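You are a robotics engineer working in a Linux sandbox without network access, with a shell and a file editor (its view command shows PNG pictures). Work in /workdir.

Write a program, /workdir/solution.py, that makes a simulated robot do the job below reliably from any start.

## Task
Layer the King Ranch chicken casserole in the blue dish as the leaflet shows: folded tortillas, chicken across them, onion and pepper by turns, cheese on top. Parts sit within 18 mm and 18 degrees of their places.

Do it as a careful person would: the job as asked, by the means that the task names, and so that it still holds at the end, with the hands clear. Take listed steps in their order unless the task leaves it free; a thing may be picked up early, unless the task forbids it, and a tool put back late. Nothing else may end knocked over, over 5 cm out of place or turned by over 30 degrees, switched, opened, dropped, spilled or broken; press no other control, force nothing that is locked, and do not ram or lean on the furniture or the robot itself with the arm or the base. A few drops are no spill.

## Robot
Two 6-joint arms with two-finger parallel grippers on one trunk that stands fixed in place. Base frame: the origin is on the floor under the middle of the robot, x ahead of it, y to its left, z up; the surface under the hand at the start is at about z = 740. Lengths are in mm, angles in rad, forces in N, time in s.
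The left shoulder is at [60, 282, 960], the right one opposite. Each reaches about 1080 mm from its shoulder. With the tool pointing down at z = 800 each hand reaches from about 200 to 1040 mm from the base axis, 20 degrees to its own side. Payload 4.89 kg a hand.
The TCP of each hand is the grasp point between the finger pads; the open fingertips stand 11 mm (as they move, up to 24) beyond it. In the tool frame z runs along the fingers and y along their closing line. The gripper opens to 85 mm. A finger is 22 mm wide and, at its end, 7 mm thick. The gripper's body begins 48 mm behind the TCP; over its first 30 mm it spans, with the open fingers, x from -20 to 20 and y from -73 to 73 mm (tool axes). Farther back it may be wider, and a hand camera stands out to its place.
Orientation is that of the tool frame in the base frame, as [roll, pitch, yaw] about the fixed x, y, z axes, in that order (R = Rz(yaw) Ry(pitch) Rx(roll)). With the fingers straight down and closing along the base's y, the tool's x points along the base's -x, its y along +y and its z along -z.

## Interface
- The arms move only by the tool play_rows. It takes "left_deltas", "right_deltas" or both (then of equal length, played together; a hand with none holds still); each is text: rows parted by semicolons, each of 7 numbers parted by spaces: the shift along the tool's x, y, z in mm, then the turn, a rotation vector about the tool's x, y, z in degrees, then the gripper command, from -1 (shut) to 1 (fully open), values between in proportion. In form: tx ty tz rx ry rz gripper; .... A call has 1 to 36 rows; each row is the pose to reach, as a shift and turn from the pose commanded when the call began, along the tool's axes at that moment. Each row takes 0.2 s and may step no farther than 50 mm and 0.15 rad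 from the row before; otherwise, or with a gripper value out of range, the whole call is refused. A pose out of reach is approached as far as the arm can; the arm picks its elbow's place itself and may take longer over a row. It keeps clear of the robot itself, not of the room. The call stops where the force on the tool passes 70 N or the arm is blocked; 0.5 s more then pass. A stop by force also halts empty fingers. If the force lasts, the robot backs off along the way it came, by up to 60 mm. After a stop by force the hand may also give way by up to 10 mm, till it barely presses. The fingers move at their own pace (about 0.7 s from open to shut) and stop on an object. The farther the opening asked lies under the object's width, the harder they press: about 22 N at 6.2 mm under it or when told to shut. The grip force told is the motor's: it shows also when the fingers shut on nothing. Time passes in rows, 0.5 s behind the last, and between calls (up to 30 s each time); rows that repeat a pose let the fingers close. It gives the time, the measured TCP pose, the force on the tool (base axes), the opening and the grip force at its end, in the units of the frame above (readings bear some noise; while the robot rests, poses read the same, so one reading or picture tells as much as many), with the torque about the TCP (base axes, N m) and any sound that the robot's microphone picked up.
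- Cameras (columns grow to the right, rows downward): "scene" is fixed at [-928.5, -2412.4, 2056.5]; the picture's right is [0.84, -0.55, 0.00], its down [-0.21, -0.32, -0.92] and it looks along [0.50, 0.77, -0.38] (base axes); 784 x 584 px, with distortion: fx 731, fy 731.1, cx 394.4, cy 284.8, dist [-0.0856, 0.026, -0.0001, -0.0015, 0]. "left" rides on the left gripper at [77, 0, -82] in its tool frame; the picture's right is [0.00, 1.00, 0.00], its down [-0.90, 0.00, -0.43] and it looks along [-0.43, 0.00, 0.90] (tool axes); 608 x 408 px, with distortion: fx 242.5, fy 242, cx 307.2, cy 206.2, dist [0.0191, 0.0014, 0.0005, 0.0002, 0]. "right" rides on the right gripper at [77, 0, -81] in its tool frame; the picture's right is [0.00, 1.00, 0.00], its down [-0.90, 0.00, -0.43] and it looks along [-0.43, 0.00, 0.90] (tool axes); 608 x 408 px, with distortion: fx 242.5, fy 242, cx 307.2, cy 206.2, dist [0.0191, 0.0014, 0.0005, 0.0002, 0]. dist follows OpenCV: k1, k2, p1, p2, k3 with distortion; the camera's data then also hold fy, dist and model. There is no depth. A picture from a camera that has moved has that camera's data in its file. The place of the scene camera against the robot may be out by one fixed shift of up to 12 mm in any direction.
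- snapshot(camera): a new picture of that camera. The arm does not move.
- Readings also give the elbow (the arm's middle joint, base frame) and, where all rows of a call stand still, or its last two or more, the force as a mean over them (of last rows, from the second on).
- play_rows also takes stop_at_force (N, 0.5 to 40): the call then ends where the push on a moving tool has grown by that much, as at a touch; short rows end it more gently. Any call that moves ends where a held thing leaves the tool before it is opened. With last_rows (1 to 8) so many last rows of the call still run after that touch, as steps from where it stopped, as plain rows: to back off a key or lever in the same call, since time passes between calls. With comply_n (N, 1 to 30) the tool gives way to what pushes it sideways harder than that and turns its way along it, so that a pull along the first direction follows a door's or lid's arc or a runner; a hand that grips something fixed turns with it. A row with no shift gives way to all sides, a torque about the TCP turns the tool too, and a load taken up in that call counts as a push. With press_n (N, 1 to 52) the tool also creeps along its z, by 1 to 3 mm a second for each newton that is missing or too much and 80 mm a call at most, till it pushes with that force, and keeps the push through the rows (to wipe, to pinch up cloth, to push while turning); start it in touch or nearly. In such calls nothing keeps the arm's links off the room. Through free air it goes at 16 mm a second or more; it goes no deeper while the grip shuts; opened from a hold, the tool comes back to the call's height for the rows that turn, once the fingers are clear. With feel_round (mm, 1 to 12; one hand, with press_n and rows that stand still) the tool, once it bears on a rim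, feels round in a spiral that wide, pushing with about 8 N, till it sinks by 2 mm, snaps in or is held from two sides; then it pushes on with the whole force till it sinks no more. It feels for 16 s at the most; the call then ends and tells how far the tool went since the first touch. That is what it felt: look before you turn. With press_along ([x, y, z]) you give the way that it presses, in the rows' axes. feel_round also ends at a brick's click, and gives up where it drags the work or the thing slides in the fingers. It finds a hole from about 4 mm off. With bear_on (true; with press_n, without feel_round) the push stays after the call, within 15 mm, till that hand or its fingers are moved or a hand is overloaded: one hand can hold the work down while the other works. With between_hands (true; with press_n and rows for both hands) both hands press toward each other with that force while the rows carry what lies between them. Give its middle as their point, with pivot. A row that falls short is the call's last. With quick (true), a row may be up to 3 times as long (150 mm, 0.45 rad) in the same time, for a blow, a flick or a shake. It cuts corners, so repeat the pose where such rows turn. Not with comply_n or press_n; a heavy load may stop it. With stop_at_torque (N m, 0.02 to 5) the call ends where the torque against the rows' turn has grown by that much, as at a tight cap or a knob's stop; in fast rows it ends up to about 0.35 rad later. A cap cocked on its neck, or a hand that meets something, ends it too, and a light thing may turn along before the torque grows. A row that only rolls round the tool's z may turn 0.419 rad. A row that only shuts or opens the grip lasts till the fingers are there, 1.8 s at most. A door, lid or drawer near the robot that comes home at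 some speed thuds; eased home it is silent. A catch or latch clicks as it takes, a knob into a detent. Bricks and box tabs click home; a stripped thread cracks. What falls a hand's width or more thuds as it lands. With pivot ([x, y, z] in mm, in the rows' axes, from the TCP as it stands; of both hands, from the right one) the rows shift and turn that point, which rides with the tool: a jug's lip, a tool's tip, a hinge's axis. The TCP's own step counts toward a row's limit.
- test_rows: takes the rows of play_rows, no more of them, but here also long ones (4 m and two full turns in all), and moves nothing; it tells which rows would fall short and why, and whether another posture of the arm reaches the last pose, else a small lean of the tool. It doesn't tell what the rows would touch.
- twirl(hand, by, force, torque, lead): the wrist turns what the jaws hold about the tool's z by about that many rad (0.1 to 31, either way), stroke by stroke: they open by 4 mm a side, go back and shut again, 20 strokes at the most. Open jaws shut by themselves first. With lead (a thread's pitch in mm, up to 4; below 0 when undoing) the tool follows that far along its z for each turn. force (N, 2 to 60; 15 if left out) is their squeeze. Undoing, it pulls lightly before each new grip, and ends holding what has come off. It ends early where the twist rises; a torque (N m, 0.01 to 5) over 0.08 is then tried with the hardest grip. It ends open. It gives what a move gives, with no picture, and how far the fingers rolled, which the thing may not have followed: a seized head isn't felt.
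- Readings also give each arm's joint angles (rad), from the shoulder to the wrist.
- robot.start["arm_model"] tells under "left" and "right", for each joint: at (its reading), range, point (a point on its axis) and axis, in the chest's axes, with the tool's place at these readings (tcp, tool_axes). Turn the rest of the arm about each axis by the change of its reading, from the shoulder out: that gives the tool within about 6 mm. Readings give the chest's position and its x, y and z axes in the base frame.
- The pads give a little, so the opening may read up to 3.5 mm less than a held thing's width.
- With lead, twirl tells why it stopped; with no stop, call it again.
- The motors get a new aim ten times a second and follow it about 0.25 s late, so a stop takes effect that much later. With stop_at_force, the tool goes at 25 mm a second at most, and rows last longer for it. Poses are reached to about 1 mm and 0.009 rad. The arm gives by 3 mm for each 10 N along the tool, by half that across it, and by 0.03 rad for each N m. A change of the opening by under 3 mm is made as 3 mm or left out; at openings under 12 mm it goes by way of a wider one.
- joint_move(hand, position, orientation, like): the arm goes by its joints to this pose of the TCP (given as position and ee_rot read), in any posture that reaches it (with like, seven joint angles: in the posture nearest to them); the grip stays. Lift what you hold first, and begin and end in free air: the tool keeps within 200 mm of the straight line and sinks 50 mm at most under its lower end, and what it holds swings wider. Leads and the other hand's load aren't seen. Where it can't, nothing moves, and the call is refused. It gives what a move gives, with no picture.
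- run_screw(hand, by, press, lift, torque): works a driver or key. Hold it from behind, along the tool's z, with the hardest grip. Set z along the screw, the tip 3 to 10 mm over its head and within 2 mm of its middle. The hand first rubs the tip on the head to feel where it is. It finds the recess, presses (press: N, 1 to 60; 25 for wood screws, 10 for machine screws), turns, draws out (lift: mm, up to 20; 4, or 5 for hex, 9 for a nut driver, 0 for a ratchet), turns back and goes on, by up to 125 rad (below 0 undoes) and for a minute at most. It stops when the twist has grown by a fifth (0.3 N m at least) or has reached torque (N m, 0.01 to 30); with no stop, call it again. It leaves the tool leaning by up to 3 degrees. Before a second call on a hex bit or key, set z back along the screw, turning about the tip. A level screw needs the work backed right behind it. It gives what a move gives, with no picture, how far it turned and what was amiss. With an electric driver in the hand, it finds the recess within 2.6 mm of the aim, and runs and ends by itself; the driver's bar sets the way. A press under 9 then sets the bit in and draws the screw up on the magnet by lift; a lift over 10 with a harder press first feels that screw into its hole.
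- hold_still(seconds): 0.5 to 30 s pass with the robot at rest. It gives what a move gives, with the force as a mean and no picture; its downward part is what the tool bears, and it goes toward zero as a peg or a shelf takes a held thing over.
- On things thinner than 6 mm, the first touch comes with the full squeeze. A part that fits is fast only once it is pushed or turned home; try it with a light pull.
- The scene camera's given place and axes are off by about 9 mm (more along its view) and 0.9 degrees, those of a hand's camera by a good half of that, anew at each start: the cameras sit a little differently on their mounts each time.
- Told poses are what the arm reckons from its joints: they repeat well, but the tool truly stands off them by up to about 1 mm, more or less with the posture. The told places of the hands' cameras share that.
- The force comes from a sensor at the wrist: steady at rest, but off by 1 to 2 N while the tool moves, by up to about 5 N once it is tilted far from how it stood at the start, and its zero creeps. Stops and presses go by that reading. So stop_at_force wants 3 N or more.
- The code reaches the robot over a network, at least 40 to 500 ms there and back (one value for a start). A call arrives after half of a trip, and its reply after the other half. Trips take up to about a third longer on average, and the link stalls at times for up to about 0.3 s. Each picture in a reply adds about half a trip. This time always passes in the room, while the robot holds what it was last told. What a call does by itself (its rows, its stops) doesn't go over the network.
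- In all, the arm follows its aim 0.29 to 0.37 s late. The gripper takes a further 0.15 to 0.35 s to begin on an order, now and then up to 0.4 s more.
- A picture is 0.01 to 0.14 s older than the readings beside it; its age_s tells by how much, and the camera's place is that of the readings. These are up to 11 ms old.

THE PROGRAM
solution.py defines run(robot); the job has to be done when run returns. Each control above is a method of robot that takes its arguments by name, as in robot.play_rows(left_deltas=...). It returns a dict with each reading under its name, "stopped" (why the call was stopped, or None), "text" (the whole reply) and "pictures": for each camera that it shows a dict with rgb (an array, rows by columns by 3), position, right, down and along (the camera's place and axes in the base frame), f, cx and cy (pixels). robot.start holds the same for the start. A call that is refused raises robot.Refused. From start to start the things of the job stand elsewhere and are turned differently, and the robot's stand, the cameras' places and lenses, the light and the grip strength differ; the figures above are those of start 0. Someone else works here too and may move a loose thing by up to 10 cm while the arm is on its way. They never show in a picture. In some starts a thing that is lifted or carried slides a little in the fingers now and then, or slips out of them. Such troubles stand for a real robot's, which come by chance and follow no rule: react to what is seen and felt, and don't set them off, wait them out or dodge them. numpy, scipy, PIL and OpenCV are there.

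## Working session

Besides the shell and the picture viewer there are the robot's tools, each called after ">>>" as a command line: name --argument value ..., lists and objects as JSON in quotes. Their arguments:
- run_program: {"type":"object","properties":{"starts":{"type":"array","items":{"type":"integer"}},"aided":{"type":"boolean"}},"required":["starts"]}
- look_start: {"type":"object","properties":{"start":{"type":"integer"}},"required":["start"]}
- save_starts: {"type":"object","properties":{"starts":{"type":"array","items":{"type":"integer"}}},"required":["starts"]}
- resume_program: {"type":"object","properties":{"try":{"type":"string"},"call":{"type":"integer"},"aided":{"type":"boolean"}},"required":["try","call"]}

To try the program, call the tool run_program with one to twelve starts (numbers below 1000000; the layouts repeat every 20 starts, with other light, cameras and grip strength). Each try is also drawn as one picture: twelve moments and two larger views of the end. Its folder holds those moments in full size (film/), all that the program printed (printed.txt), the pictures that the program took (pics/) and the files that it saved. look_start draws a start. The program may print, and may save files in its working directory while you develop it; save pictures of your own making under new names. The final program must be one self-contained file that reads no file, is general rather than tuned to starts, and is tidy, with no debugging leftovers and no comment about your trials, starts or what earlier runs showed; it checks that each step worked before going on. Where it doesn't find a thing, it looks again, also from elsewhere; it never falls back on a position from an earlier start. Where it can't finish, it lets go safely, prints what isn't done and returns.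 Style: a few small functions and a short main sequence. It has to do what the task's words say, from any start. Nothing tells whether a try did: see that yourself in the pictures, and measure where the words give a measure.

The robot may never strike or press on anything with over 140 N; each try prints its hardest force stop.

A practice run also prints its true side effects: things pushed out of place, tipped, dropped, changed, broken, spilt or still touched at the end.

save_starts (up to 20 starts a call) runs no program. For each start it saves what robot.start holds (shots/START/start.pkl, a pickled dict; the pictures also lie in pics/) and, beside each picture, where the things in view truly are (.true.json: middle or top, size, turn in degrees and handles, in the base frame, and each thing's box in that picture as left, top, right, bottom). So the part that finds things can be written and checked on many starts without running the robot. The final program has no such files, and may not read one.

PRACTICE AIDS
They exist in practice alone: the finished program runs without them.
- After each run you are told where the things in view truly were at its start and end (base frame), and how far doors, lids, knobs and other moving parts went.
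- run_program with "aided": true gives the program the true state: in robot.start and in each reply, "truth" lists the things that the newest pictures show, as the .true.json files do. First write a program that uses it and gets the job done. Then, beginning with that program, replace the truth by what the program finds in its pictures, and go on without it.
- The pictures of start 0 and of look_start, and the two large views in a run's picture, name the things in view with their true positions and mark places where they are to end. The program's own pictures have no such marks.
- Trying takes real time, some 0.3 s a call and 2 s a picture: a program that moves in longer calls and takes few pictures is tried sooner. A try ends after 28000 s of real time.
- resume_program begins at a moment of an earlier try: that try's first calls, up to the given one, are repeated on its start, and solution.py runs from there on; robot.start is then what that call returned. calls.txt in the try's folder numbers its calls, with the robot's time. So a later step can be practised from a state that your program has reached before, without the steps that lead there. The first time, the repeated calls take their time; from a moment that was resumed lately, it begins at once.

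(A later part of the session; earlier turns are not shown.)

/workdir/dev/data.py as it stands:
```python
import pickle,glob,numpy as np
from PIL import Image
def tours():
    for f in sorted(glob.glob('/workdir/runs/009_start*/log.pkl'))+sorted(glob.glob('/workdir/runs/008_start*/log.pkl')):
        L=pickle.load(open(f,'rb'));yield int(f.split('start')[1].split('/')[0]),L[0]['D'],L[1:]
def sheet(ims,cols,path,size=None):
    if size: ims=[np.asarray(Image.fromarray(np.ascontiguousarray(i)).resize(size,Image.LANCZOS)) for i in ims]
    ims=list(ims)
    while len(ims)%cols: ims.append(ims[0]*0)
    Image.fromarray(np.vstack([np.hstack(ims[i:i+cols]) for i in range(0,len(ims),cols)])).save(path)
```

```bash
cd /workdir/dev; cat p5_arm.py p6_plan.py
```

```text
# ---------------------------------------------------------------- moving

CRUISE = TABLE + 102
WIDE = 85


class Stuck(Exception):
    """The job cannot go on."""


def lean_and_yaw(tool):
    """A tool's turn, split into its lean from straight down (a rotation vector) and its yaw."""
    axis = np.cross((0, 0, -1), tool[:3, 2])
    lean = unit(axis) * np.degrees(np.arctan2(np.linalg.norm(axis), -tool[2, 2]))
    return lean, heading((twist(np.r_[0, 0, 0, -lean]) @ tool @ DOWN)[:3, 0])


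def line(start, goal, step=40.0):
    """Poses from start to goal, short enough apart for a row each."""
    move = untwist(np.linalg.inv(start) @ goal)
    count = int(max(np.linalg.norm(move[:3]) / step, np.linalg.norm(move[3:]) / 7)) + 1
    return [start @ twist(move * i / count) for i in range(1, count + 1)]


class Arm:
    """One arm with its gripper and its camera."""

    def __init__(self, robot, side):
        self.robot, self.side, self.sign = robot, side, 1 if side == "left" else -1
        self.base = np.add(robot.start["chest position"], (60, 420 * self.sign, 0))
        self.rest = pose(self.base + (290, -30 * self.sign, 110)) @ DOWN
        self.correction, self.cast, self.bias = np.eye(4), np.zeros(2), np.zeros(3)
        self.wall, self.asked, self.load = np.inf, WIDE, None
        self.read(robot.start)

    def read(self, reply):
        self.pose = pose(reply[f"{self.side}_position"] - self.bias, *np.degrees(reply[f"{self.side}_ee_rot"][::-1]))
        self.opening, self.squeeze = reply[f"{self.side}_gripper_width"], reply[f"{self.side}_gripper_force"]

    def posture(self, tool):
        """Where the forearm ends, seen from the arm's base, the arm's bearing, and the wrist's roll."""
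        centre = carry(tool, np.array([0, 0, -242.0])) - self.base
        bearing = np.arctan2(centre[1], centre[0]) + self.sign * np.arcsin(133.5 / max(np.hypot(*centre[:2]), 134))
        normal = np.array([-np.sin(bearing), np.cos(bearing), 0])
        link = unit(np.cross(tool[:3, 2], normal))
        roll = np.degrees(np.arctan2(link @ tool[:3, 1], -link @ tool[:3, 0]))
        return centre - 100 * link + 133.5 * self.sign * normal, np.degrees(bearing), roll

    def reaches(self, tool):
        end, _, roll = self.posture(tool)
        leftmost = max(end[1] + self.base[1], carry(tool, np.array([0, 0, -290.0]))[1])
        return (np.linalg.norm(end) < 805 and np.hypot(*end[:2]) > 110 and abs(roll) < 163
                and leftmost < self.wall - 82 and end[2] + self.base[2] > CRUISE + 10)

    def play(self, poses, **options):
        """Go through the poses; False if the arm was stopped on the way."""
        for first in range(0, len(poses), 36):
            here = np.linalg.inv(self.pose)
            rows = ";".join(" ".join(f"{value:.3f}" for value in (*untwist(here @ at), self.asked / 42.5 - 1))
                            for at in poses[first:first + 36])
            reply = self.robot.play_rows(**{f"{self.side}_deltas": rows}, **options)
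            self.read(reply)
            if reply["stopped"]:
                return False
        return True

    def grip(self, opening):
        self.asked = min(opening, WIDE)
        self.play([self.pose] * 2)

    def holds(self, force=1.2):
        return self.squeeze > force and self.opening > self.asked + 0.3

    def raised(self, tool):
        """The pose straight above this one at which hand and load pass over the dish."""
        points = hand(50) if self.load is None else np.vstack([hand(50), self.load.hull()])
        return pose((0, 0, max(0, CRUISE - carry(tool, points)[:, 2].min()))) @ tool

    def travel(self, goal):
        """Go up, across and down to the goal, turning the way that the wrist allows."""
        ends = np.array([np.r_[at[:3, 3], *lean_and_yaw(at)] for at in (self.raised(self.pose), self.raised(goal))])
        for end, at in zip(ends, (self.pose, goal)):
            _, bearing, roll = self.posture(at)
            end[6] = bearing - roll + wrap(end[6] - bearing + roll)
        change = ends[1] - ends[0]
        count = int(max(np.linalg.norm(change[:3]) / 42, (np.linalg.norm(change[3:6]) + abs(change[6])) / 7)) + 1
        across = [self.raised(twist(at[:6]) @ pose(yaw=at[6]) @ DOWN) for at in np.linspace(*ends, count + 1)]
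        poses = line(self.pose, across[0]) + across + line(across[-1], goal) + [goal]
        return self.play(poses) and np.linalg.norm(self.pose[:3, 3] - goal[:3, 3]) < 12

    def ease(self, goal, slow=18.0, step=2.0):
        """Go straight to the goal, the last stretch slowly, stopping at a touch; tells how far short it ended."""
        way = goal[:3, 3] - self.pose[:3, 3]
        near = pose(-unit(way) * min(slow, np.linalg.norm(way))) @ goal
        if not self.play(line(self.pose, near, 30) + line(near, goal, step) + [goal], stop_at_force=4):
            self.play([pose(-unit(way) * 1.5) @ self.pose] * 2)
        return np.linalg.norm(goal[:3, 3] - self.pose[:3, 3])

    def let_go(self, opening):
        """Open the jaws, back out along the fingers and rise."""
        self.grip(opening)
        self.load = None
        back = self.pose @ pose((0, 0, -28))
        self.play(line(self.pose, back, 7) + line(back, self.raised(back)))

    def set_down(self):
        """Empty the hand: a load that is still held is lowered until it touches, and let go."""
        if self.load and self.holds():
            height = carry(self.pose, self.load.hull())[:, 2].min() - TABLE
            self.ease(pose((0, 0, -height)) @ self.pose, slow=height)
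            self.let_go(self.opening + 8)
        self.load = None

    def snapshot(self):
        picture = self.robot.snapshot(camera=self.side)["pictures"][self.side]
        return View(picture, self.pose, min(self.opening, WIDE), self.correction, self.cast, self.bias)

    def look(self, point, stations):
        """Views of a point from camera stations (x, y, z from the point, yaw), leaning where reach is short."""
        views = []
        for *offset, yaw in stations:
            tools = [pose(point, pitch=pitch, roll=roll) @ pose(offset) @ pose(yaw=yaw) @ DOWN @ pose(-CAMERA_AT)
                     for pitch, roll in ((0, 0), (-10, 0), (0, 10), (-20, 0), (-10, 10), (-30, 0), (0, 20), (-20, 20))]
            tool = next((tool for tool in map(self.raised, tools) if self.reaches(tool)), None)
            if tool is not None:
                self.asked = WIDE
                self.travel(tool)
                views.append(self.snapshot())
        return views


# ---------------------------------------------------------------- planning

Grasp = namedtuple("Grasp", "cost tool width opening held goal")
Release = namedtuple("Release", "cost tool part")
LET_GO = 5
BUDGET = 50.0


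def tightness(points, obstacles):
    """Infinite where the points touch something, and else the higher the less room they have."""
    nearest = gap(points, obstacles).min()
    if nearest < 0.4:
        return np.inf
    return 10 * max(0, 1.4 - nearest) + 1.5 * max(0, 6 - gap(points + (0, 0, 5), obstacles).min())


def around(at, solids):
    """The solids that a hand working at this pose could meet."""
    return [solid for solid in solids
            if np.linalg.norm(solid.centre - at[:3, 3]) < 130 + np.linalg.norm(solid.shape.extent)]


def plan_release(arm, held, width, goal, obstacles, budget=BUDGET):
    """The best way to let go of a held part at its goal: leaning, shifted or higher where room is short."""
    to_tool = np.linalg.inv(held.pose)
    along = (goal @ to_tool)[:3, 0]
    across = unit(np.cross((0, 0, 1), along))
    on_edge = abs(held.pose[2, 2]) < 0.5
    leans = (32, -32, 40, -40) if on_edge else (0, 5, -5, 10, -10, 15, -15, 20, -20)
    options = [(0.4 * abs(shift) + 0.06 * shift ** 2 + 0.25 * abs(lean) + 0.6 * abs(pitch) + 0.35 * drop,
                shift, lean, pitch, drop)
               for shift, lean, pitch, drop in product((0, 2.5, -2.5, 5, -5, 8, -8), leans, (0, 12, -12),
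                                                       (1.5, 4.5, 8, 12))]
    obstacles = around(goal, obstacles)
    if not on_edge and abs(arm.posture(goal @ to_tool)[2]) > 165:
        return None
    best = Release(budget, None, None)
    for cost, shift, lean, pitch, drop in sorted(options):
        if cost >= best.cost:
            break
        part = Solid(held.shape, twist(np.r_[goal[:3, 3] + across * shift, along * lean + across * pitch])
                     @ pose(-goal[:3, 3]) @ goal)
        part.pose[2, 3] += goal[2, 3] - held.shape.height / 2 + drop - part.hull()[:, 2].min()
        tool = part.pose @ to_tool
        if arm.reaches(tool):
            cost += tightness(np.vstack([carry(tool, hand(min(round(width) + LET_GO, WIDE))), part.hull()]), obstacles)
            if cost < best.cost and arm.reaches(pose((0, 0, 80)) @ tool):
                best = Release(cost, tool, part)
    return best if best.part else None


@lru_cache(maxsize=None)
def grasp_options(shape, standing):
    """The ways to take a part, the best first, as (cost, seat, width, pitch, roll, depth, opening, flip).

    standing is 0 for a part that lies flat, and 1 or -1 as its y points up or down.
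    """
    places, half, options = shape.seats, shape.height / 2, []
    if standing:
        places = [(pose(seat[:3, 3], roll=-90 * standing), shape.height, abs(poorness - 3))
                  for seat, _, poorness in places]
    for (seat, width, poorness), pitch, roll, shallow, (spare, narrowness), flip in product(
            places, (0, 15, -15, 30, -30), (0, 4, -4, 8, -8, 12, -12, 17, -17, 24, -24), (-3, *range(10)),
            ((14, 0), (9, 1.5), (6, 4)), (0, 180)):
        depth = half - 2.5 - shallow
        bite = half + depth - width / 2 * np.sin(np.radians(abs(roll)))
        if bite > 2.5:
            cost = poorness + 0.12 * abs(pitch) + 0.3 * abs(roll) + 0.7 * abs(shallow) + 3 * max(0, 5 - bite)
            options.append((cost + narrowness, seat, width, pitch, roll, depth, min(width + spare, WIDE), flip))
    return sorted(options, key=lambda option: option[0])


def plan_grasp(arm, part, obstacles, goals=(), budget=BUDGET):
    """The best way to take a part; with goals, the best from which it can also be laid at one of them."""
    best, releases, near = Grasp(budget, None, 0, 0, None, None), {}, around(part.pose, obstacles)
    standing = np.sign(part.pose[2, 1]) * (tilt(part.pose) > 55)
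    for cost, seat, width, pitch, roll, depth, opening, flip in grasp_options(part.shape, standing):
        if cost >= best.cost:
            break
        into_seat = pose(yaw=flip) @ DOWN @ pose((0, 0, depth - fingertip(width)))
        tool = part.pose @ seat @ pose(pitch=pitch, roll=roll) @ into_seat
        tips = carry(tool, hand(width)[:18])
        if gap(tips, near).min() < 0.4 or not arm.reaches(tool):
            continue
        points = np.vstack([carry(tool, hand(opening)), tips])
        cost += 0.06 * tilt(tool) + tightness(points, near)
        way = [-tool[:3, 2] * back for back in (12, 25, 40)] + [(0, 0, up) for up in (12, 25, 45)]
        if (cost >= best.cost or not arm.reaches(pose((0, 0, 80)) @ tool)
                or any(gap(points + step, near).min() < 0.4 for step in way)):
            continue
        held = Solid(part.shape, np.linalg.inv(seat @ pose(pitch=pitch) @ into_seat))
        for goal in goals:
            key = id(seat), pitch, flip, round(depth / 2), id(goal)
            if key not in releases:
                releases[key] = plan_release(arm, held, width, goal, obstacles, best.cost - cost)
            if releases[key] and cost + releases[key].cost < best.cost:
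                best = Grasp(cost + releases[key].cost, tool, width, opening, held, goal)
        if not goals:
            best = Grasp(cost, tool, width, opening, held, None)
    return best if best.held else None


def plan_drag(arm, part, obstacles):
    """For a part too hemmed in to be taken: the shut fingers' pose on top of it, and the way to draw it clear."""
    near, hull = around(part.pose, obstacles), part.hull() + (0, 0, 4)
    top = carry(part.pose, part.shape.seats[0][0][:3, 3]) + (0, 0, part.shape.height / 2 + fingertip(0))
    tools = [pose(top, heading(part.pose[:3, 0]) + turn) @ DOWN for turn in (0, 180, 90, -90)]
    best, touching = (BUDGET, None), min(gap(hull, near).min(), 1) - 1
    for length, direction in product((25, 45), range(0, 360, 30)):
        way = pose(yaw=direction)[:3, 0] * length
        steps = np.linspace(0, 1, 6)[:, None, None] * way
        clear = [tool for tool in tools if arm.reaches(tool) and arm.reaches(pose(way) @ tool)
                 and gap(carry(tool, hand(0)) + steps, near).min() > 2]
        if clear and gap(hull + steps, near).min() > touching:
            grasp = plan_grasp(arm, Solid(part.shape, pose(way) @ part.pose), obstacles, budget=min(best[0], 15))
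            if grasp:
                best = grasp.cost, (clear[0], way)
    return best[1]
```

```bash
cd /workdir/dev; cat p7_work.py; cat debug.py; cat fault.py; cat lib.py; cat /tmp/g.py
```

```text
# ---------------------------------------------------------------- the work

CLOSE = ((-35, 60, 195, 0), (-35, -60, 195, 0), (-105, 0, 195, 0))
HIGH = ((-70, 0, 330, 0),)
ROUND_DISH = ((-50, 0, 310, 0), (-75, -35, 350, 80), (-75, 35, 350, -80))
INTO_DISH = ((-50, 55, 245, 0), (-50, -55, 245, 0))
BOARD_TO_WALL = 630
TOLERANCE = 14


def turns(place):
    """The poses in which a part fills a place: chicken and cheese may lie either way round."""
    return [place.pose, place.pose @ pose(yaw=180)] if place.shape in (CHICKEN, CHEESE) else [place.pose]


def miss(part, place):
    """How far a part is from a place: the larger of millimetres, with height counted twice, and degrees."""
    if part.shape is not place.shape:
        return np.inf
    errors = [untwist(np.linalg.inv(at) @ part.pose) for at in turns(place)]
    return min(max(np.linalg.norm(error[:3] * (1, 1, 2)), np.linalg.norm(error[3:])) for error in errors)


class Kitchen:
    """The robot's arms and what is known of the things on the table.

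    fixed holds the furniture, the leaflet and the finished layers, parts all that is still loose or
    in the layer at hand, places that layer's places, and mishaps the spots where a try went wrong.
    """

    def __init__(self, robot):
        self.arms = Arm(robot, "right"), Arm(robot, "left")
        self.busy = self.arms[1]
        self.dish, self.fixed, self.parts, self.places, self.mishaps = None, [], [], [], []

    def use(self, arm):
        """Make room for this arm."""
        if arm is not self.busy:
            self.busy.travel(self.busy.rest)
        self.busy = arm
        return arm

    def find_dish(self):
        rim = TABLE + BOARD.height + DISH.height
        for x, y in product((630, 430, 830), (40, -260, 300)):
            for view in self.use(self.arms[y > 100]).look((x, y, TABLE), ((-85, 0, 420, 0),)):
                for _, guess in scan(view, [DISH], (250, -600, rim), (1100, 700, rim))[:3]:
                    dish, sure = fit(Solid(DISH, guess.pose @ pose((0, 0, -DISH.height / 2))), [view], [],
                                     (30, 30, 10, 1, 1, 10), (20, 14, 9, 6, 4))
                    if sure > 0.5:
                        return pose((*dish.centre[:2], rim - DISH.height), wrap(2 * heading(dish.pose[:3, 0])) / 2)
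        raise Stuck("the blue dish was not found")

    def sweep(self, arm, xs, ys):
        """Views from high over the arm's side of the table."""
        return [view for x in xs for y in (ys if x == xs[0] else ys[::-1])
                for view in self.use(arm).look(carry(self.dish, np.array([x, arm.sign * y, 8.0])), HIGH)]

    def true_up(self, arm):
        """Calibrate the arm's camera on the dish, which the first arm thereby places; gives the views taken."""
        views = []
        for stations in (ROUND_DISH, INTO_DISH, HIGH):
            views += self.use(arm).look(self.dish[:3, 3], stations) + self.sweep(arm, (190, -40), (0, 300))
            dish, correction, sure = calibrate(views, self.dish)
            if sure > 0.7:
                break
        else:
            raise Stuck(f"the {arm.side} camera does not show the dish clearly")
        if not self.fixed:
            self.dish, self.fixed = dish, furniture(dish)
        arm.correction, arm.bias = correction, dish[:3, 3] - self.dish[:3, 3]
        arm.pose[:3, 3] -= arm.bias
        for view in views:
            view.pose = pose(-arm.bias) @ view.told @ correction
        colours = (view.colour(self.fixed[1]) for view in views)
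        arm.cast[:] = next((colour for colour in colours if colour is not None), 0)
        return views

    def get_ready(self):
        """Find the dish, true up both cameras on it, and find the leaflet and the parts."""
        self.dish = self.find_dish()
        self.arms[1].wall = self.dish[1, 3] + BOARD_TO_WALL
        views = [view for arm in self.arms for view in self.true_up(arm)]
        self.fixed.append(find_leaflet(views, self.dish))
        self.note(views, self.dish[:3, 3], 700)

    def note(self, views, middle, radius, inside=False, astray=False):
        """Bring the parts round a point, inside the dish or outside it, up to date; gives those seen.

        astray also looks for parts that lie on others, on the dish's rim or on its handles.
        """
        def box(shapes, extent, floor, hidden=()):
            low = np.maximum(middle[:2] - radius, self.dish[:2, 3] - extent)
            high = np.minimum(middle[:2] + radius, self.dish[:2, 3] + extent)
            return shapes, np.r_[low, floor + SCAN_HEIGHT], high, hidden

        def gone(old):
            missed = old in known and any(Edges(view, old, 3, self.fixed[:1] + found).share > 0.8 for view in views)
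            return missed or any(overlap(old, part) and (old in known or not self.in_dish(old)) for part in found)

        at_hand = [food for food in FOODS if food in [place.shape for place in self.places]]
        to_come = [food for food in FOODS if food not in [solid.shape for solid in self.fixed]]
        if inside:
            boxes = [box(at_hand, (115, 165), self.places[0].hull()[:, 2].min())]
        else:
            boxes = [box(to_come, (400, 620), self.dish[2, 3], [self.fixed[0], self.fixed[5]])]
        boxes += astray * [box(at_hand, (220, 270), self.dish[2, 3] + height) for height in (35, 70)]
        known = [old for old in self.parts
                 if self.in_dish(old) == inside and np.all(np.abs(old.centre - middle) < radius - 50)]
        found = [part for part in find(views, boxes, known, self.fixed) if self.in_dish(part) == inside]
        self.parts = [old for old in self.parts if not gone(old)] + found
        return found

    def in_dish(self, part):
        return self.fixed[1].plan_gap(part.centre) < 15

    def obstacles(self, without=None):
        return self.fixed + [part for part in self.parts if part is not without]

    def inspect(self, arm, astray=False):
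        """See how the layer at hand lies in the dish."""
        middle = self.dish[:3, 3]
        views = self.use(arm).look(middle, INTO_DISH + astray * HIGH)
        self.note(views, middle, 280, inside=True, astray=astray)
        if astray:
            self.note(views, middle, 280, astray=True)

    def look_round(self, arm, point):
        """Look for a part that has been moved, dropped or dragged near a point."""
        spot = np.r_[point[:2], self.dish[2, 3]]
        if self.fixed[1].plan_gap(spot) > -30:
            self.note(arm.look(spot + (0, 0, 50), CLOSE[:2] + HIGH), spot, 260, astray=True)
        if self.fixed[1].plan_gap(spot) < 30:
            self.inspect(arm, astray=True)

    def search(self, again):
        """Look over the dish and the whole table afresh, from other places each time."""
        self.inspect(self.busy, astray=True)
        xs, ys = ((200, -100), (40, 330)) if again % 2 else ((260, 60, -160), (140, 430))
        for arm in sorted(self.arms, key=lambda arm: arm is not self.busy):
            self.note(self.sweep(arm, xs, ys), self.dish[:3, 3], 700)

    def examine(self, arm, part):
        """The part as it is seen from close by; None if it is no longer there."""
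        views = self.use(arm).look(part.centre, CLOSE)
        found = [new for new in self.note(views, part.centre, 190, self.in_dish(part))
                 if new.shape is part.shape and np.linalg.norm(new.centre - part.centre) < 35]
        if not found:
            self.mishaps.append(part.centre)
            self.look_round(arm, part.centre)
        return found[0] if found else None

    def tries(self, part):
        return sum(np.linalg.norm(part.centre - spot) < 20 for spot in self.mishaps)

    def plan(self, parts, place):
        """The best (part, arm, grasp) for a place; failing that, one by which to lay a part down better."""
        pairs = [(part, arm) for part in parts for arm in self.arms
                 if arm.sign * (part.centre[1] - self.dish[1, 3]) > -150]
        for goals in (turns(place), ()):
            best, budget = None, BUDGET
            for part, arm in pairs:
                extra = 3 * (arm is not self.busy) + 8 * self.tries(part)
                if not goals or tilt(part.pose) < 55:
                    grasp = plan_grasp(arm, part, self.obstacles(part), goals, budget - extra)
                    if grasp:
                        best, budget = (part, arm, grasp), grasp.cost + extra
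            if best:
                return best
        return None

    def drag(self, part):
        """Draw a part that cannot be taken into the open, with the shut fingers lightly on top of it."""
        for arm in sorted(self.arms, key=lambda arm: -arm.sign * (part.centre[1] - self.dish[1, 3])):
            tool, way = plan_drag(arm, part, self.obstacles(part)) or (None, None)
            if tool is not None:
                self.use(arm).asked = 0
                if arm.travel(pose((0, 0, 30)) @ tool):
                    arm.ease(pose((0, 0, -6)) @ tool, step=1)
                    arm.play([arm.pose] * 4 + line(arm.pose, pose(way) @ arm.pose, 3), press_n=4)
                    arm.travel(arm.raised(arm.pose))
                self.look_round(arm, part.centre)
                return

    def pick(self, arm, part, grasp):
        """Take the part, if it is still where it was, and lift it; False if that did not work."""
        above, leeway = grasp.tool @ pose((0, 0, -40)), self.tries(part)
        self.use(arm).asked = grasp.opening
        if not arm.travel(above):
            return False
        seen, sure = fit(part, [arm.snapshot()], self.fixed[:1], (10, 10, 1, 1, 1, 10))
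        self.last = sure, miss(seen, part)
        if sure < 0.65 - 0.2 * leeway or miss(seen, part) > 5 + 3 * leeway:
            return False
        if arm.ease(grasp.tool) < 4.5 + leeway:
            arm.grip(grasp.width - part.shape.pinch)
            if not arm.holds(3):
                arm.grip(arm.asked - 3)
        if not arm.holds():
            arm.let_go(grasp.opening)
            return False
        self.parts.remove(part)
        arm.load = Solid(part.shape, np.linalg.inv(arm.pose) @ grasp.tool @ grasp.held.pose)
        arm.play(line(arm.pose, pose((0, 0, 25)) @ arm.pose, 9))
        return True

    def spare_places(self, shape, near, yaw):
        """Free places on the board, the best first, each with the part turned every way."""
        grid = [(x, y, (BOARD.height + shape.height) / 2) for x in range(-130, 140, 10) for y in range(-340, 350, 10)]
        spots = carry(self.fixed[4].pose, np.array(grid))
        things = np.vstack([solid.hull() for solid in self.obstacles() if solid.shape is not BOARD])
        room = cKDTree(things[:, :2]).query(spots[:, :2])[0] * (self.fixed[1].plan_gap(spots) > 0)
        worth = np.minimum(room, shape.extent[0] + 35) - 0.05 * np.linalg.norm(spots - near, axis=1)
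        return [pose(spot, yaw + turn) for spot in spots[np.argsort(-worth)[:60:12]]
                for turn in (0, 180, 45, -45, 90, -90, 135, -135)]

    def put(self, arm, width, goal):
        """Lay the load at the goal, allowing for a slide in the fingers; the part as laid, or None."""
        for _ in range(2):
            release = plan_release(arm, arm.load, width, goal, self.obstacles())
            if not (release and arm.travel(arm.raised(release.tool)) and arm.holds()):
                return None
            before, arm.load = arm.load, find_load(arm.snapshot(), arm.pose, arm.load)
            if arm.load is before:
                break
        else:
            return None
        if arm.ease(release.tool) > 10 or not arm.holds():
            return None
        arm.let_go(round(width) + LET_GO)
        return Solid(release.part.shape, pose((*(release.part.centre - goal[:3, 3])[:2], 0)) @ goal)

    def deliver(self, arm, part, grasp, place):
        """Lay the load at its place, else on the board for a new grasp, and see where it has ended."""
        goals = [] if grasp.goal is None else [grasp.goal]
        for goal in goals + self.spare_places(part.shape, part.centre, heading(place.pose[:3, 0])):
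            if not arm.holds():
                break
            laid = self.put(arm, grasp.width, goal)
            if laid:
                self.parts.append(laid)
                if self.in_dish(laid) or self.in_dish(part):
                    self.inspect(arm)
                return
        arm.set_down()
        self.look_round(arm, arm.pose[:3, 3])

    def bring(self, place, spare):
        """One try at bringing one of the spare parts to its place."""
        part = min(spare, key=self.tries)
        part, arm, _ = self.plan(spare, place) or (part, self.arms[part.centre[1] > self.dish[1, 3]], None)
        part = self.examine(arm, part)
        if not part:
            return
        _, arm, grasp = self.plan([part], place) or (None, None, None)
        if not grasp:
            self.drag(part)
        elif self.pick(arm, part, grasp):
            self.deliver(arm, part, grasp, place)
        self.mishaps.append(part.centre)

    def lay(self, height, layer):
        """Fill the places of one layer, taking first what has gone astray in the dish."""
        self.places = [Solid(shape, self.dish @ pose((x, y, height + shape.height / 2), yaw))
                       for shape, x, y, yaw in layer]
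        for again in range(len(layer) + 14):
            nearest = {place: min(self.parts, key=lambda part: miss(part, place), default=None) for place in self.places}
            placed = {place: part for place, part in nearest.items() if part and miss(part, place) < TOLERANCE}
            empty = [place for place in self.places if place not in placed]
            loose = [part for part in self.parts if part not in placed.values()]
            if not empty:
                self.fixed, self.parts = self.fixed + list(placed.values()), loose
                return
            strays = [part for part in loose if self.in_dish(part) and part.shape in [p.shape for p in empty]]
            place = next(place for place in empty if not strays or place.shape is strays[0].shape)
            spare = strays[:1] or [part for part in loose if part.shape is place.shape]
            if spare:
                self.bring(place, spare)
            else:
                self.search(again)
        raise Stuck(f"no {place.shape.name} could be brought to its place")

    def clear_hands(self):
        self.busy.set_down()
        self.busy.travel(self.busy.rest)


def run(robot):
    kitchen, layers = Kitchen(robot), list(RECIPE)
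    try:
        kitchen.get_ready()
        while layers:
            kitchen.lay(*layers[0])
            layers.pop(0)
    except (Stuck, robot.Refused) as trouble:
        left = dict.fromkeys(shape.name for _, layer in layers for shape, *_ in layer)
        print(f"Not finished: {trouble}. Still to be laid: {', '.join(left)}.")
    kitchen.clear_hands()


# ---- development harness
import pickle, time, traceback, io
from PIL import Image
import builtins
OUT=open('log.txt','w')
def print(*a): builtins.print(*a,file=OUT,flush=True)
LOG=[];STATE={'tag':'','truth':None,'t':0}
np.set_printoptions(precision=1,suppress=True,linewidth=200)
KIND={'folded tortilla':TORTILLA,'chicken piece':CHICKEN,'half onion slice':ONION,'green pepper strip':GREEN_PEPPER,'red pepper strip':RED_PEPPER,'cheese slice':CHEESE}
def P(so): return None if so is None else '%s@%s y%.0f t%.0f'%(so.shape.name,so.centre-STATE.get('D',0),heading(so.pose[:3,0]),tilt(so.pose))
def ser(parts): return [(p.shape.name,p.pose.copy()) for p in parts]
class Proxy:
    def __init__(s,r): s.r=r;s.start=r.start;s.Refused=r.Refused;s.n=0
    def play_rows(s,**k):
        o=s.r.play_rows(**k);s.n+=1;STATE['t']=o['time_s'];STATE['n']=s.n
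        side='left' if 'left_deltas' in k else 'right'
        if o['stopped']: print('   STOP',s.n,STATE['tag'],o['stopped'][:70],o[side+'_position'],o[side+'_wrist_force'],o[side+'_gripper_width'],o[side+'_gripper_force'])
        return o
    def snapshot(s,**k):
        o=s.r.snapshot(**k);s.n+=1;STATE['truth']=o.get('truth');return o
def wrapm(cls,name,after):
    f=getattr(cls,name)
    def g(self,*a,**k):
        old=STATE['tag']
        if cls is Kitchen: STATE['tag']=name
        t0=time.process_time()
        try: r=f(self,*a,**k)
        finally: STATE['tag']=old
        STATE['cpu']=time.process_time()-t0
        after(self,r,*a,**k);return r
    setattr(cls,name,g)
def snap(arm,v):
    if arm.load and STATE['truth']:
        so=Solid(arm.load.shape,arm.pose@arm.load.pose);T=[t for t in STATE['truth'] if KIND.get(t['name']) is so.shape]
        if T:
            t=min(T,key=lambda t:np.linalg.norm(so.centre-t['centre']));e=(t['centre']-so.centre)@arm.pose[:3,:3]
            print('   inhand err',e,'yaw %.0f'%wrap(2*(t['yaw']+(0 if so.shape in(CHICKEN,CHEESE) else 90)-heading(so.pose[:3,0]))).__mul__(.5),'tilt',t['tilt'],'%.0f'%tilt(so.pose),'SLID' if np.linalg.norm(e)>4 else '')
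    K=STATE['K'];pic=dict(v.picture)
    LOG.append(dict(tag=STATE['tag'],n=STATE.get('n'),side=arm.side,pic=pic,T=arm.pose.copy(),w=arm.opening,corr=arm.correction,cast=arm.cast.copy(),bias=arm.bias,truth=STATE['truth'],dish=K.dish,
        load=arm.load and ser([arm.load])[0],parts=ser(K.parts),done=ser(K.fixed[6:]),leaflet=K.fixed[5].pose if len(K.fixed)>5 else None))
def terr(so):
    T=[t for t in STATE['truth'] or [] if KIND.get(t['name']) is so.shape]
    if not T: return ''
    t=min(T,key=lambda t:np.linalg.norm(so.centre-t['centre']));return 'err %s tilt %s'%(so.centre-t['centre'],t['tilt'])
def ready(K,r):
    STATE['D']=K.dish[:3,3]*(1,1,0);print('dish',untwist(K.dish),'bias',K.arms[1].bias,'leaflet',K.fixed[5].centre,'parts',len(K.parts),[sum(p.shape is f for p in K.parts) for f in FOODS],'cpu %.0f'%STATE['cpu'])
wrapm(Arm,'snapshot',snap)
wrapm(Arm,'grip',lambda a,r,w:print('   grip %.1f -> %.1f %.1fN'%(w,a.opening,a.squeeze)))
wrapm(Arm,'ease',lambda a,r,g,**k:r>1.5 and print('   ease short %.1f'%r))
wrapm(Arm,'travel',lambda a,r,g:r or print('   TRAVEL failed',a.side,g[:3,3],a.pose[:3,3]))
wrapm(Kitchen,'get_ready',ready)
wrapm(Kitchen,'plan',lambda K,r,parts,place:print('  plan',len(parts),P(place),'->',r and '%s cost %.1f open %d tilt %.0f held %s %s'%(r[1].side,r[2].cost,r[2].opening,tilt(r[2].tool),r[2].held.centre,'REGRASP' if r[2].goal is None else ''),'cpu %.0f'%STATE['cpu']))
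wrapm(Kitchen,'examine',lambda K,r,arm,part:print('#%d t=%.0f examine'%(STATE['n'],STATE['t']),P(r) if r else 'GONE '+P(part),r and '%.2f'%r.sure,r and terr(r)))
wrapm(Kitchen,'pick',lambda K,r,*a:print('  pick',r,'last %.2f %.1f'%getattr(K,'last',(0,0))))
wrapm(Kitchen,'put',lambda K,r,*a:print('  put',P(r)))
wrapm(Kitchen,'drag',lambda K,r,p:print('  DRAG',P(p),'cpu %.0f'%STATE['cpu']))
wrapm(Kitchen,'deliver',lambda K,r,*a:None)
wrapm(Kitchen,'note',lambda K,r,*a,**k:k.get('astray') and print('  ASTRAY',k.get('inside'),[P(p)+' %.2f '%p.sure+terr(p) for p in r if p.shape in [q.shape for q in K.places]],'cpu %.0f'%STATE['cpu']))
_fl=find_load
def find_load(v,t,load):
    r=_fl(v,t,load)
    if r is not load: print('   SLIDE seen',r.centre-load.centre)
    return r
wrapm(Kitchen,'search',lambda K,r,*a:print('  SEARCH',[sum(p.shape is f for p in K.parts) for f in FOODS]))
def insp(K,r,*a,**k):
    print('  seen',' | '.join('%s %d %d %d y%.0f t%.0f'%(p.shape.name[:3],*np.rint(p.centre-STATE['D']),heading(p.pose[:3,0]),tilt(p.pose)) for p in K.parts if K.in_dish(p)))
    T=[t for t in STATE['truth'] or [] if t['name'] in KIND and np.all(np.abs(np.array(t['centre'])-STATE['D'])[:2]<(95,145))]
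    if T and K.parts:
        T=[t for t in T if KIND[t['name']] in [p.shape for p in K.parts if K.in_dish(p)]]
        print('  truth',' | '.join('%s %d %d %d y%d t%d'%(t['name'][:3],*np.rint(np.array(t['centre'])-STATE['D']),t['yaw'],t['tilt']) for t in T))
wrapm(Kitchen,'inspect',insp)
wrapm(Kitchen,'__init__',lambda K,r,robot:STATE.update(K=K))
_run=run
def run(robot):
    try: _run(Proxy(robot))
    except Exception: print(traceback.format_exc())
    K=STATE['K']
    try:
        K.use(K.busy).look(K.dish[:3,3],HIGH);K.clear_hands()
        T=[t for t in STATE['truth'] or [] if t['name'] in KIND];bad=[];worst=0
        for h,layer in RECIPE:
            for sh,x,y,yaw in layer:
                pl=K.dish@pose((x,y,h+sh.height/2),yaw);c=[t for t in T if KIND[t['name']] is sh]
                if not c: bad.append(sh.name);continue
                t=min(c,key=lambda t:np.linalg.norm(pl[:3,3]-t['centre']));d=np.linalg.norm(pl[:3,3]-t['centre'])
                a=wrap(t['yaw']+90);a=wrap(2*a)/2 if sh in(CHICKEN,CHEESE) else a
                if max(d,abs(a),t['tilt'])>12: bad.append('%s %.0f %.0f %.0f'%(sh.name,d,a,t['tilt']))
                worst=max(worst,d,abs(a),t['tilt'])
        print('RESULT worst %.0f'%worst,bad)
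    except Exception: print(traceback.format_exc())
    print('END t=%.0f cpu=%.0f'%(STATE['t'],time.process_time()))
    pickle.dump(LOG,open('log.pkl','wb'))

# ---- fault injection
import random
_travel=Arm.travel
RNG=[None]
def travel(self,goal):
    K=STATE['K']
    if RNG[0] is None: RNG[0]=random.Random(int(1000*self.pose[0,3]+self.opening*77)+int(K.arms[1].pose[1,3]*100))
    R=RNG[0]
    if self.load and STATE['tag']=='put' and self.holds() and K.fixed[1].plan_gap(goal[:3,3])<0 and K.fixed[1].plan_gap(self.pose[:3,3])>30 and not STATE.get('skip') and R.random()<0.4:
        a,b=self.raised(self.pose),goal
        fs=[f for f in np.linspace(0,1,60) if K.fixed[1].plan_gap(a[:3,3]*(1-f)+b[:3,3]*f)<29.9 or f>0.999]
        f=R.uniform(max(0,fs[0]-0.15),1)
        mid=a@twist(untwist(np.linalg.inv(a)@b)*f)
        if not self.reaches(mid): mid=pose(mid[:3,3]-b[:3,3])@b
        _travel(self,self.raised(mid));ask=self.asked;self.asked=min(85,ask+25);self.play([self.pose]*3);self.grip(ask)
        print('  FAULT dropped at',self.pose[:3,3]-STATE['D']);STATE['skip']=True
        return False
    if self.load and STATE['tag']=='put': STATE['skip']=False
    return _travel(self,goal)
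Arm.travel=travel
import glob,os
for _f in sorted(glob.glob('/workdir/dev/p[0-9]_*.py')): exec(compile(open(_f).read(),_f,'exec'))
from data import *
def mk(l,corr=(np.eye(4),0)):
    T=l['T'] if 'T' in l else np.vstack([np.c_[l['R'],l['p']],[0,0,0,1]])
    return View(l['pic'],T,l['w'],*corr)
def draw(view,solids,z=1,col=(0,255,0),dim=True):
    im=view.picture['rgb'].astype(np.float32)
    im=np.clip(im*min(2,200/np.percentile(im,97)),0,255).astype(np.uint8)
    if dim: im[view.clear==0]=im[view.clear==0]*0.7+np.array([0,0,60])
    im=cv2.resize(im,None,fx=z,fy=z,interpolation=cv2.INTER_CUBIC)
    for s in solids:
        m,_=view.silhouette(s.shape,s.pose)
        for c in cv2.findContours(m,cv2.RETR_EXTERNAL,cv2.CHAIN_APPROX_NONE)[0]:
            for p in c[::3,0]: cv2.circle(im,(int((p[0]+.5)*z),int((p[1]+.5)*z)),max(0,z-1),col,-1)
    return im[::-1,::-1].copy()
KIND={'folded tortilla':TORTILLA,'chicken piece':CHICKEN,'half onion slice':ONION,'green pepper strip':GREEN_PEPPER,'red pepper strip':RED_PEPPER,'cheese slice':CHEESE}
NAME={v:k for k,v in KIND.items()}
def tsolid(t):
    sh=KIND[t['name']]
    return Solid(sh,pose(t['centre'],t['yaw']+(90 if sh not in(CHICKEN,CHEESE) else 0)))
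def alltruth(L):
    seen={}
    for l in L:
        for t in l['truth']:
            if t['name'] in KIND: seen.setdefault((t['name'],tuple(np.round(np.array(t['centre'])/1))),t)
    return list(seen.values())
np.set_printoptions(precision=1,suppress=True,linewidth=200)
def closeups():
    C=pickle.load(open('/workdir/dev/corr.pkl','rb'))
    for s,D,L in tours():
        F=furniture(pose(D-[0,0,8]));G={}
        for l in L:
            if l['tag'][0]=='close': G.setdefault((l['side'],l['tag'][1],tuple(l['tag'][2])),[]).append(l)
        for (side,name,c),ls in G.items():
            ts=[t for t in ls[0]['truth'] if t['name']==name]
            if not ts: continue
            t=min(ts,key=lambda t:np.linalg.norm(np.subtract(t['centre'],c)))
            if np.linalg.norm(np.subtract(t['centre'],c))>5: continue
            yield s,side,t,[mk(l,C[s,side]) for l in ls],F
def crop(v,solids,centre,r=75,z=3,dim=False):
    im=draw(v,[],z,dim=dim)[::-1,::-1].copy()
    for so in solids:
        m,px=v.silhouette(so.shape,so.pose)
        for c in cv2.findContours(m,cv2.RETR_EXTERNAL,cv2.CHAIN_APPROX_NONE)[0]:
            for p in c[::3,0]: cv2.circle(im,(int((p[0]+.5)*z),int((p[1]+.5)*z)),1,(0,255,255),-1)
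    u,w=(v.project(np.array(centre,float))*z).astype(int);R=r*z
    im=np.pad(im,((R,R),(R,R),(0,0)));u=np.clip(u,0,608*z);w=np.clip(w,0,408*z)
    return im[w:w+2*R,u:u+2*R][::-1,::-1].copy()
def mv(l):
    return View(l['pic'],l['T'],min(l['w'],85),l['corr'],l['cast'],l['bias'])
FN={f.name:f for f in FOODS}
def des(ps): return [Solid(FN[n],p) for n,p in ps]
def runlog(name): return pickle.load(open('/workdir/runs/%s/log.pkl'%name,'rb'))
import sys;sys.path.insert(0,'/workdir/dev')
from lib import *
import time
class R: start={'chest position':[0,0,960],**{s+k:v for s in('left','right') for k,v in (('_position',np.zeros(3)),('_ee_rot',np.zeros(3)),('_gripper_width',85),('_gripper_force',0))}}
def kit(l):
    K=Kitchen(R);K.dish=l['dish'];K.fixed=furniture(K.dish)+[Solid(LEAFLET,l['leaflet'])]+des(l['done']);K.parts=des(l['parts']);K.arms[1].wall=K.dish[1,3]+630
    h,layer=RECIPE[{0:0,4:1,8:2,13:3}[len(l['done'])]];K.places=[Solid(shape,K.dish@pose((x,y,h+shape.height/2),yaw)) for shape,x,y,yaw in layer];return K
if __name__=='__main__':
    L=runlog('011_start9');l=L[-3];K=kit(l);h=[p for p in K.parts if p.centre[0]>880 and p.centre[1]>200][0]
    for dz in (0,1.5,2.5):
      for roll in (0,2):
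        p=Solid(TORTILLA,pose((0,0,dz))@h.pose@pose(roll=roll*np.sign(h.pose[2,1])));K.parts=[q for q in K.parts if not overlap(p,q)]+[p];t0=time.time();r=K.plan([p],K.places[3])
        print(p.centre,tilt(p.pose),r and (r[2].cost,r[2].opening,tilt(r[2].tool),r[2].goal is None,r[2].held.centre),time.time()-t0)
    t0=time.time();print(plan_drag(K.arms[1],p,K.obstacles(p)),time.time()-t0)
```

```bash
cd /workdir/runs; ls | tail -20; cat 012_start9/log.txt | cut -c1-220 | head -150
```

```text
009_start9
010_start0
010_start2
010_start7
011_start1
011_start10
011_start11
011_start12
011_start13
011_start14
011_start16
011_start3
011_start4
011_start5
011_start8
011_start9
012_start13
012_start5
012_start6
012_start9
dish [631.  -29.8 754.    0.    0.   -0.1] bias [-1.8 -0.4  0. ] leaflet [1022.7  -30.   850.3] parts 16 [4, 4, 3, 1, 1, 3] cpu 44
  plan 4 tortilla@[  0.1  96.  769. ] y-0 t0 -> left cost 9.0 open 64 tilt 0 held [-0.   0.  16.6]  cpu 4
#37 t=113 examine tortilla@[187.6 215.6 761.8] y-1 t1 0.93 err [ 0.6 -0.1  0.8] tilt 0
  plan 1 tortilla@[  0.1  96.  769. ] y-0 t0 -> left cost 9.1 open 64 tilt 1 held [-0.   0.  16.6]  cpu 2
   grip 46.0 -> 48.0 6.2N
  pick True last 0.87 0.7
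   inhand err [ 0.1 -0.4  1.1] yaw 0 tilt 21 20 
   grip 55.0 -> 54.8 0.1N
  put tortilla@[  0.1  91.  769. ] y-0 t0
  seen tor 1 93 769 y-0 t0
  truth fol 0 93 769 y-90 t0
  plan 3 tortilla@[ -0.1 -96.  769. ] y-0 t0 -> left cost 9.0 open 64 tilt 0 held [-0.   0.  16.6]  cpu 2
#57 t=160 examine tortilla@[-15.3 304.7 761.5] y-0 t1 0.94 err [ 0.7 -0.1  0.5] tilt 0
  plan 1 tortilla@[ -0.1 -96.  769. ] y-0 t0 -> left cost 9.1 open 64 tilt 1 held [-0.   0.  16.6]  cpu 2
   grip 46.0 -> 48.0 6.3N
  pick True last 0.88 0.6
   inhand err [ 0.1 -0.6  0.5] yaw 0 tilt 19 20 
   grip 55.0 -> 54.8 0.2N
  put tortilla@[ -0.1 -91.  769. ] y-0 t0
  seen tor 1 -95 770 y-1 t0 | tor 1 93 769 y-0 t1
  truth fol 0 -93 769 y-91 t0 | fol 0 93 769 y-90 t0
  plan 2 tortilla@[  0.  32. 769.] y-0 t0 -> left cost 6.8 open 64 tilt 11 held [-0.   0.  17.6]  cpu 0
#77 t=208 examine tortilla@[267.9 351.6 754.8] y90 t19 0.96 err [ 1.9  0.8 -0.2] tilt 22
  plan 1 tortilla@[  0.  32. 769.] y-0 t0 -> left cost 6.8 open 64 tilt 11 held [-0.   0.  17.6]  cpu 0
  pick False last 0.14 2.2
  plan 2 tortilla@[  0.  32. 769.] y-0 t0 -> left cost 8.0 open 64 tilt 9 held [-0.   0.  19.6]  cpu 0
#85 t=227 examine tortilla@[-15.3 224.6 762.2] y0 t1 0.94 err [ 0.7 -0.1  1.2] tilt 0
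  plan 1 tortilla@[  0.  32. 769.] y-0 t0 -> left cost 8.1 open 64 tilt 9 held [-0.   0.  19.6]  cpu 0
   grip 46.0 -> 48.0 4.7N
   STOP 91 pick stopped in row 3 (left hand): the held thing left the tool; the comman [613.7, 197.7, 806.3] [0.0, 0.4, -0.5] 45.2 0.2
  pick True last 0.87 0.7
  ASTRAY None ['tortilla@[-15.3 221.7 761.6] y0 t0 0.99 err [ 0.8 -0.1  0.6] tilt 0'] cpu 3
  ASTRAY True ['tortilla@[  1.  -94.5 770. ] y-1 t1 1.02 err [ 1.  -1.3  1. ] tilt 0', 'tortilla@[  0.4  93.1 769.4] y-0 t1 1.01 err [0.4 0.3 0.4] tilt 0'] cpu 3
  ASTRAY None [] cpu 8
  seen tor 1 -94 770 y-1 t1 | tor 0 93 769 y-0 t1
  truth fol 0 -93 769 y-91 t0 | fol 0 93 769 y-90 t0
  plan 1 tortilla@[  0.  32. 769.] y-0 t0 -> left cost 7.5 open 64 tilt 11 held [-0.   0.  18.6]  cpu 0
  ASTRAY None ['tortilla@[365.  338.7 747.2] y90 t0 1.01 err [ 2.1 -0.1  0.2] tilt 0'] cpu 1
#114 t=292 examine GONE tortilla@[267.9 351.6 754.8] y90 t19 None None
  plan 1 tortilla@[  0.  32. 769.] y-0 t0 -> left cost 10.7 open 64 tilt 8 held [-0.   0.  19.6]  cpu 0
#120 t=302 examine tortilla@[365.3 338.9 746.5] y90 t0 0.98 err [ 2.3  0.1 -0.5] tilt 0
  plan 1 tortilla@[  0.  32. 769.] y-0 t0 -> left cost 12.5 open 64 tilt 8 held [-0.   0.  20.6]  cpu 0
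   STOP 125 pick stopped in row 2 (left hand): the held thing left the tool; the comman [992.1, 308.8, 770.5] [1.2, 1.3, 1.1] 46.4 0.2
   grip 46.0 -> 46.4 0.2N
   grip 43.0 -> 43.6 0.6N
   grip 64.0 -> 63.6 0.1N
  pick False last 0.89 1.4
  plan 1 tortilla@[  0.  32. 769.] y-0 t0 -> left cost 12.5 open 64 tilt 8 held [-0.   0.  20.6]  cpu 0
#133 t=333 examine tortilla@[377.7 338.6 746.5] y90 t1 0.99 err [ 2.8  0.8 -0.5] tilt 0
  plan 1 tortilla@[  0.  32. 769.] y-0 t0 -> None cpu 1
  DRAG tortilla@[377.7 338.6 746.5] y90 t1 cpu 0
  plan 1 tortilla@[  0.  32. 769.] y-0 t0 -> None cpu 1
Traceback (most recent call last):
  File "solution.py", line 1186, in run
    try: _run(Proxy(robot))
         ~~~~^^^^^^^^^^^^^^
  File "solution.py", line 1104, in run
    kitchen.lay(*layers[0])
    ~~~~~~~~~~~^^^^^^^^^^^^
  File "solution.py", line 1089, in lay
    self.bring(place, spare)
    ~~~~~~~~~~^^^^^^^^^^^^^^
  File "solution.py", line 1062, in bring
    part, arm, _ = self.plan(spare, place) or (part, self.arms[part.centre[1] > self.dish[1, 3]], None)
                                                     ~~~~~~~~~^^^^^^^^^^^^^^^^^^^^^^^^^^^^^^^^^^
TypeError: tuple indices must be integers or slices, not numpy.bool

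RESULT worst 501 ['tortilla 61 0 0', 'tortilla 61 -1 0', 'chicken 307 70 0', 'chicken 292 70 0', 'chicken 195 70 0', 'chicken 170 70 0', 'onion 501 69 0', 'green pepper 396 -69 90', 'onion 309 69 0', 'red pepper 495 -77 
END t=345 cpu=87
```

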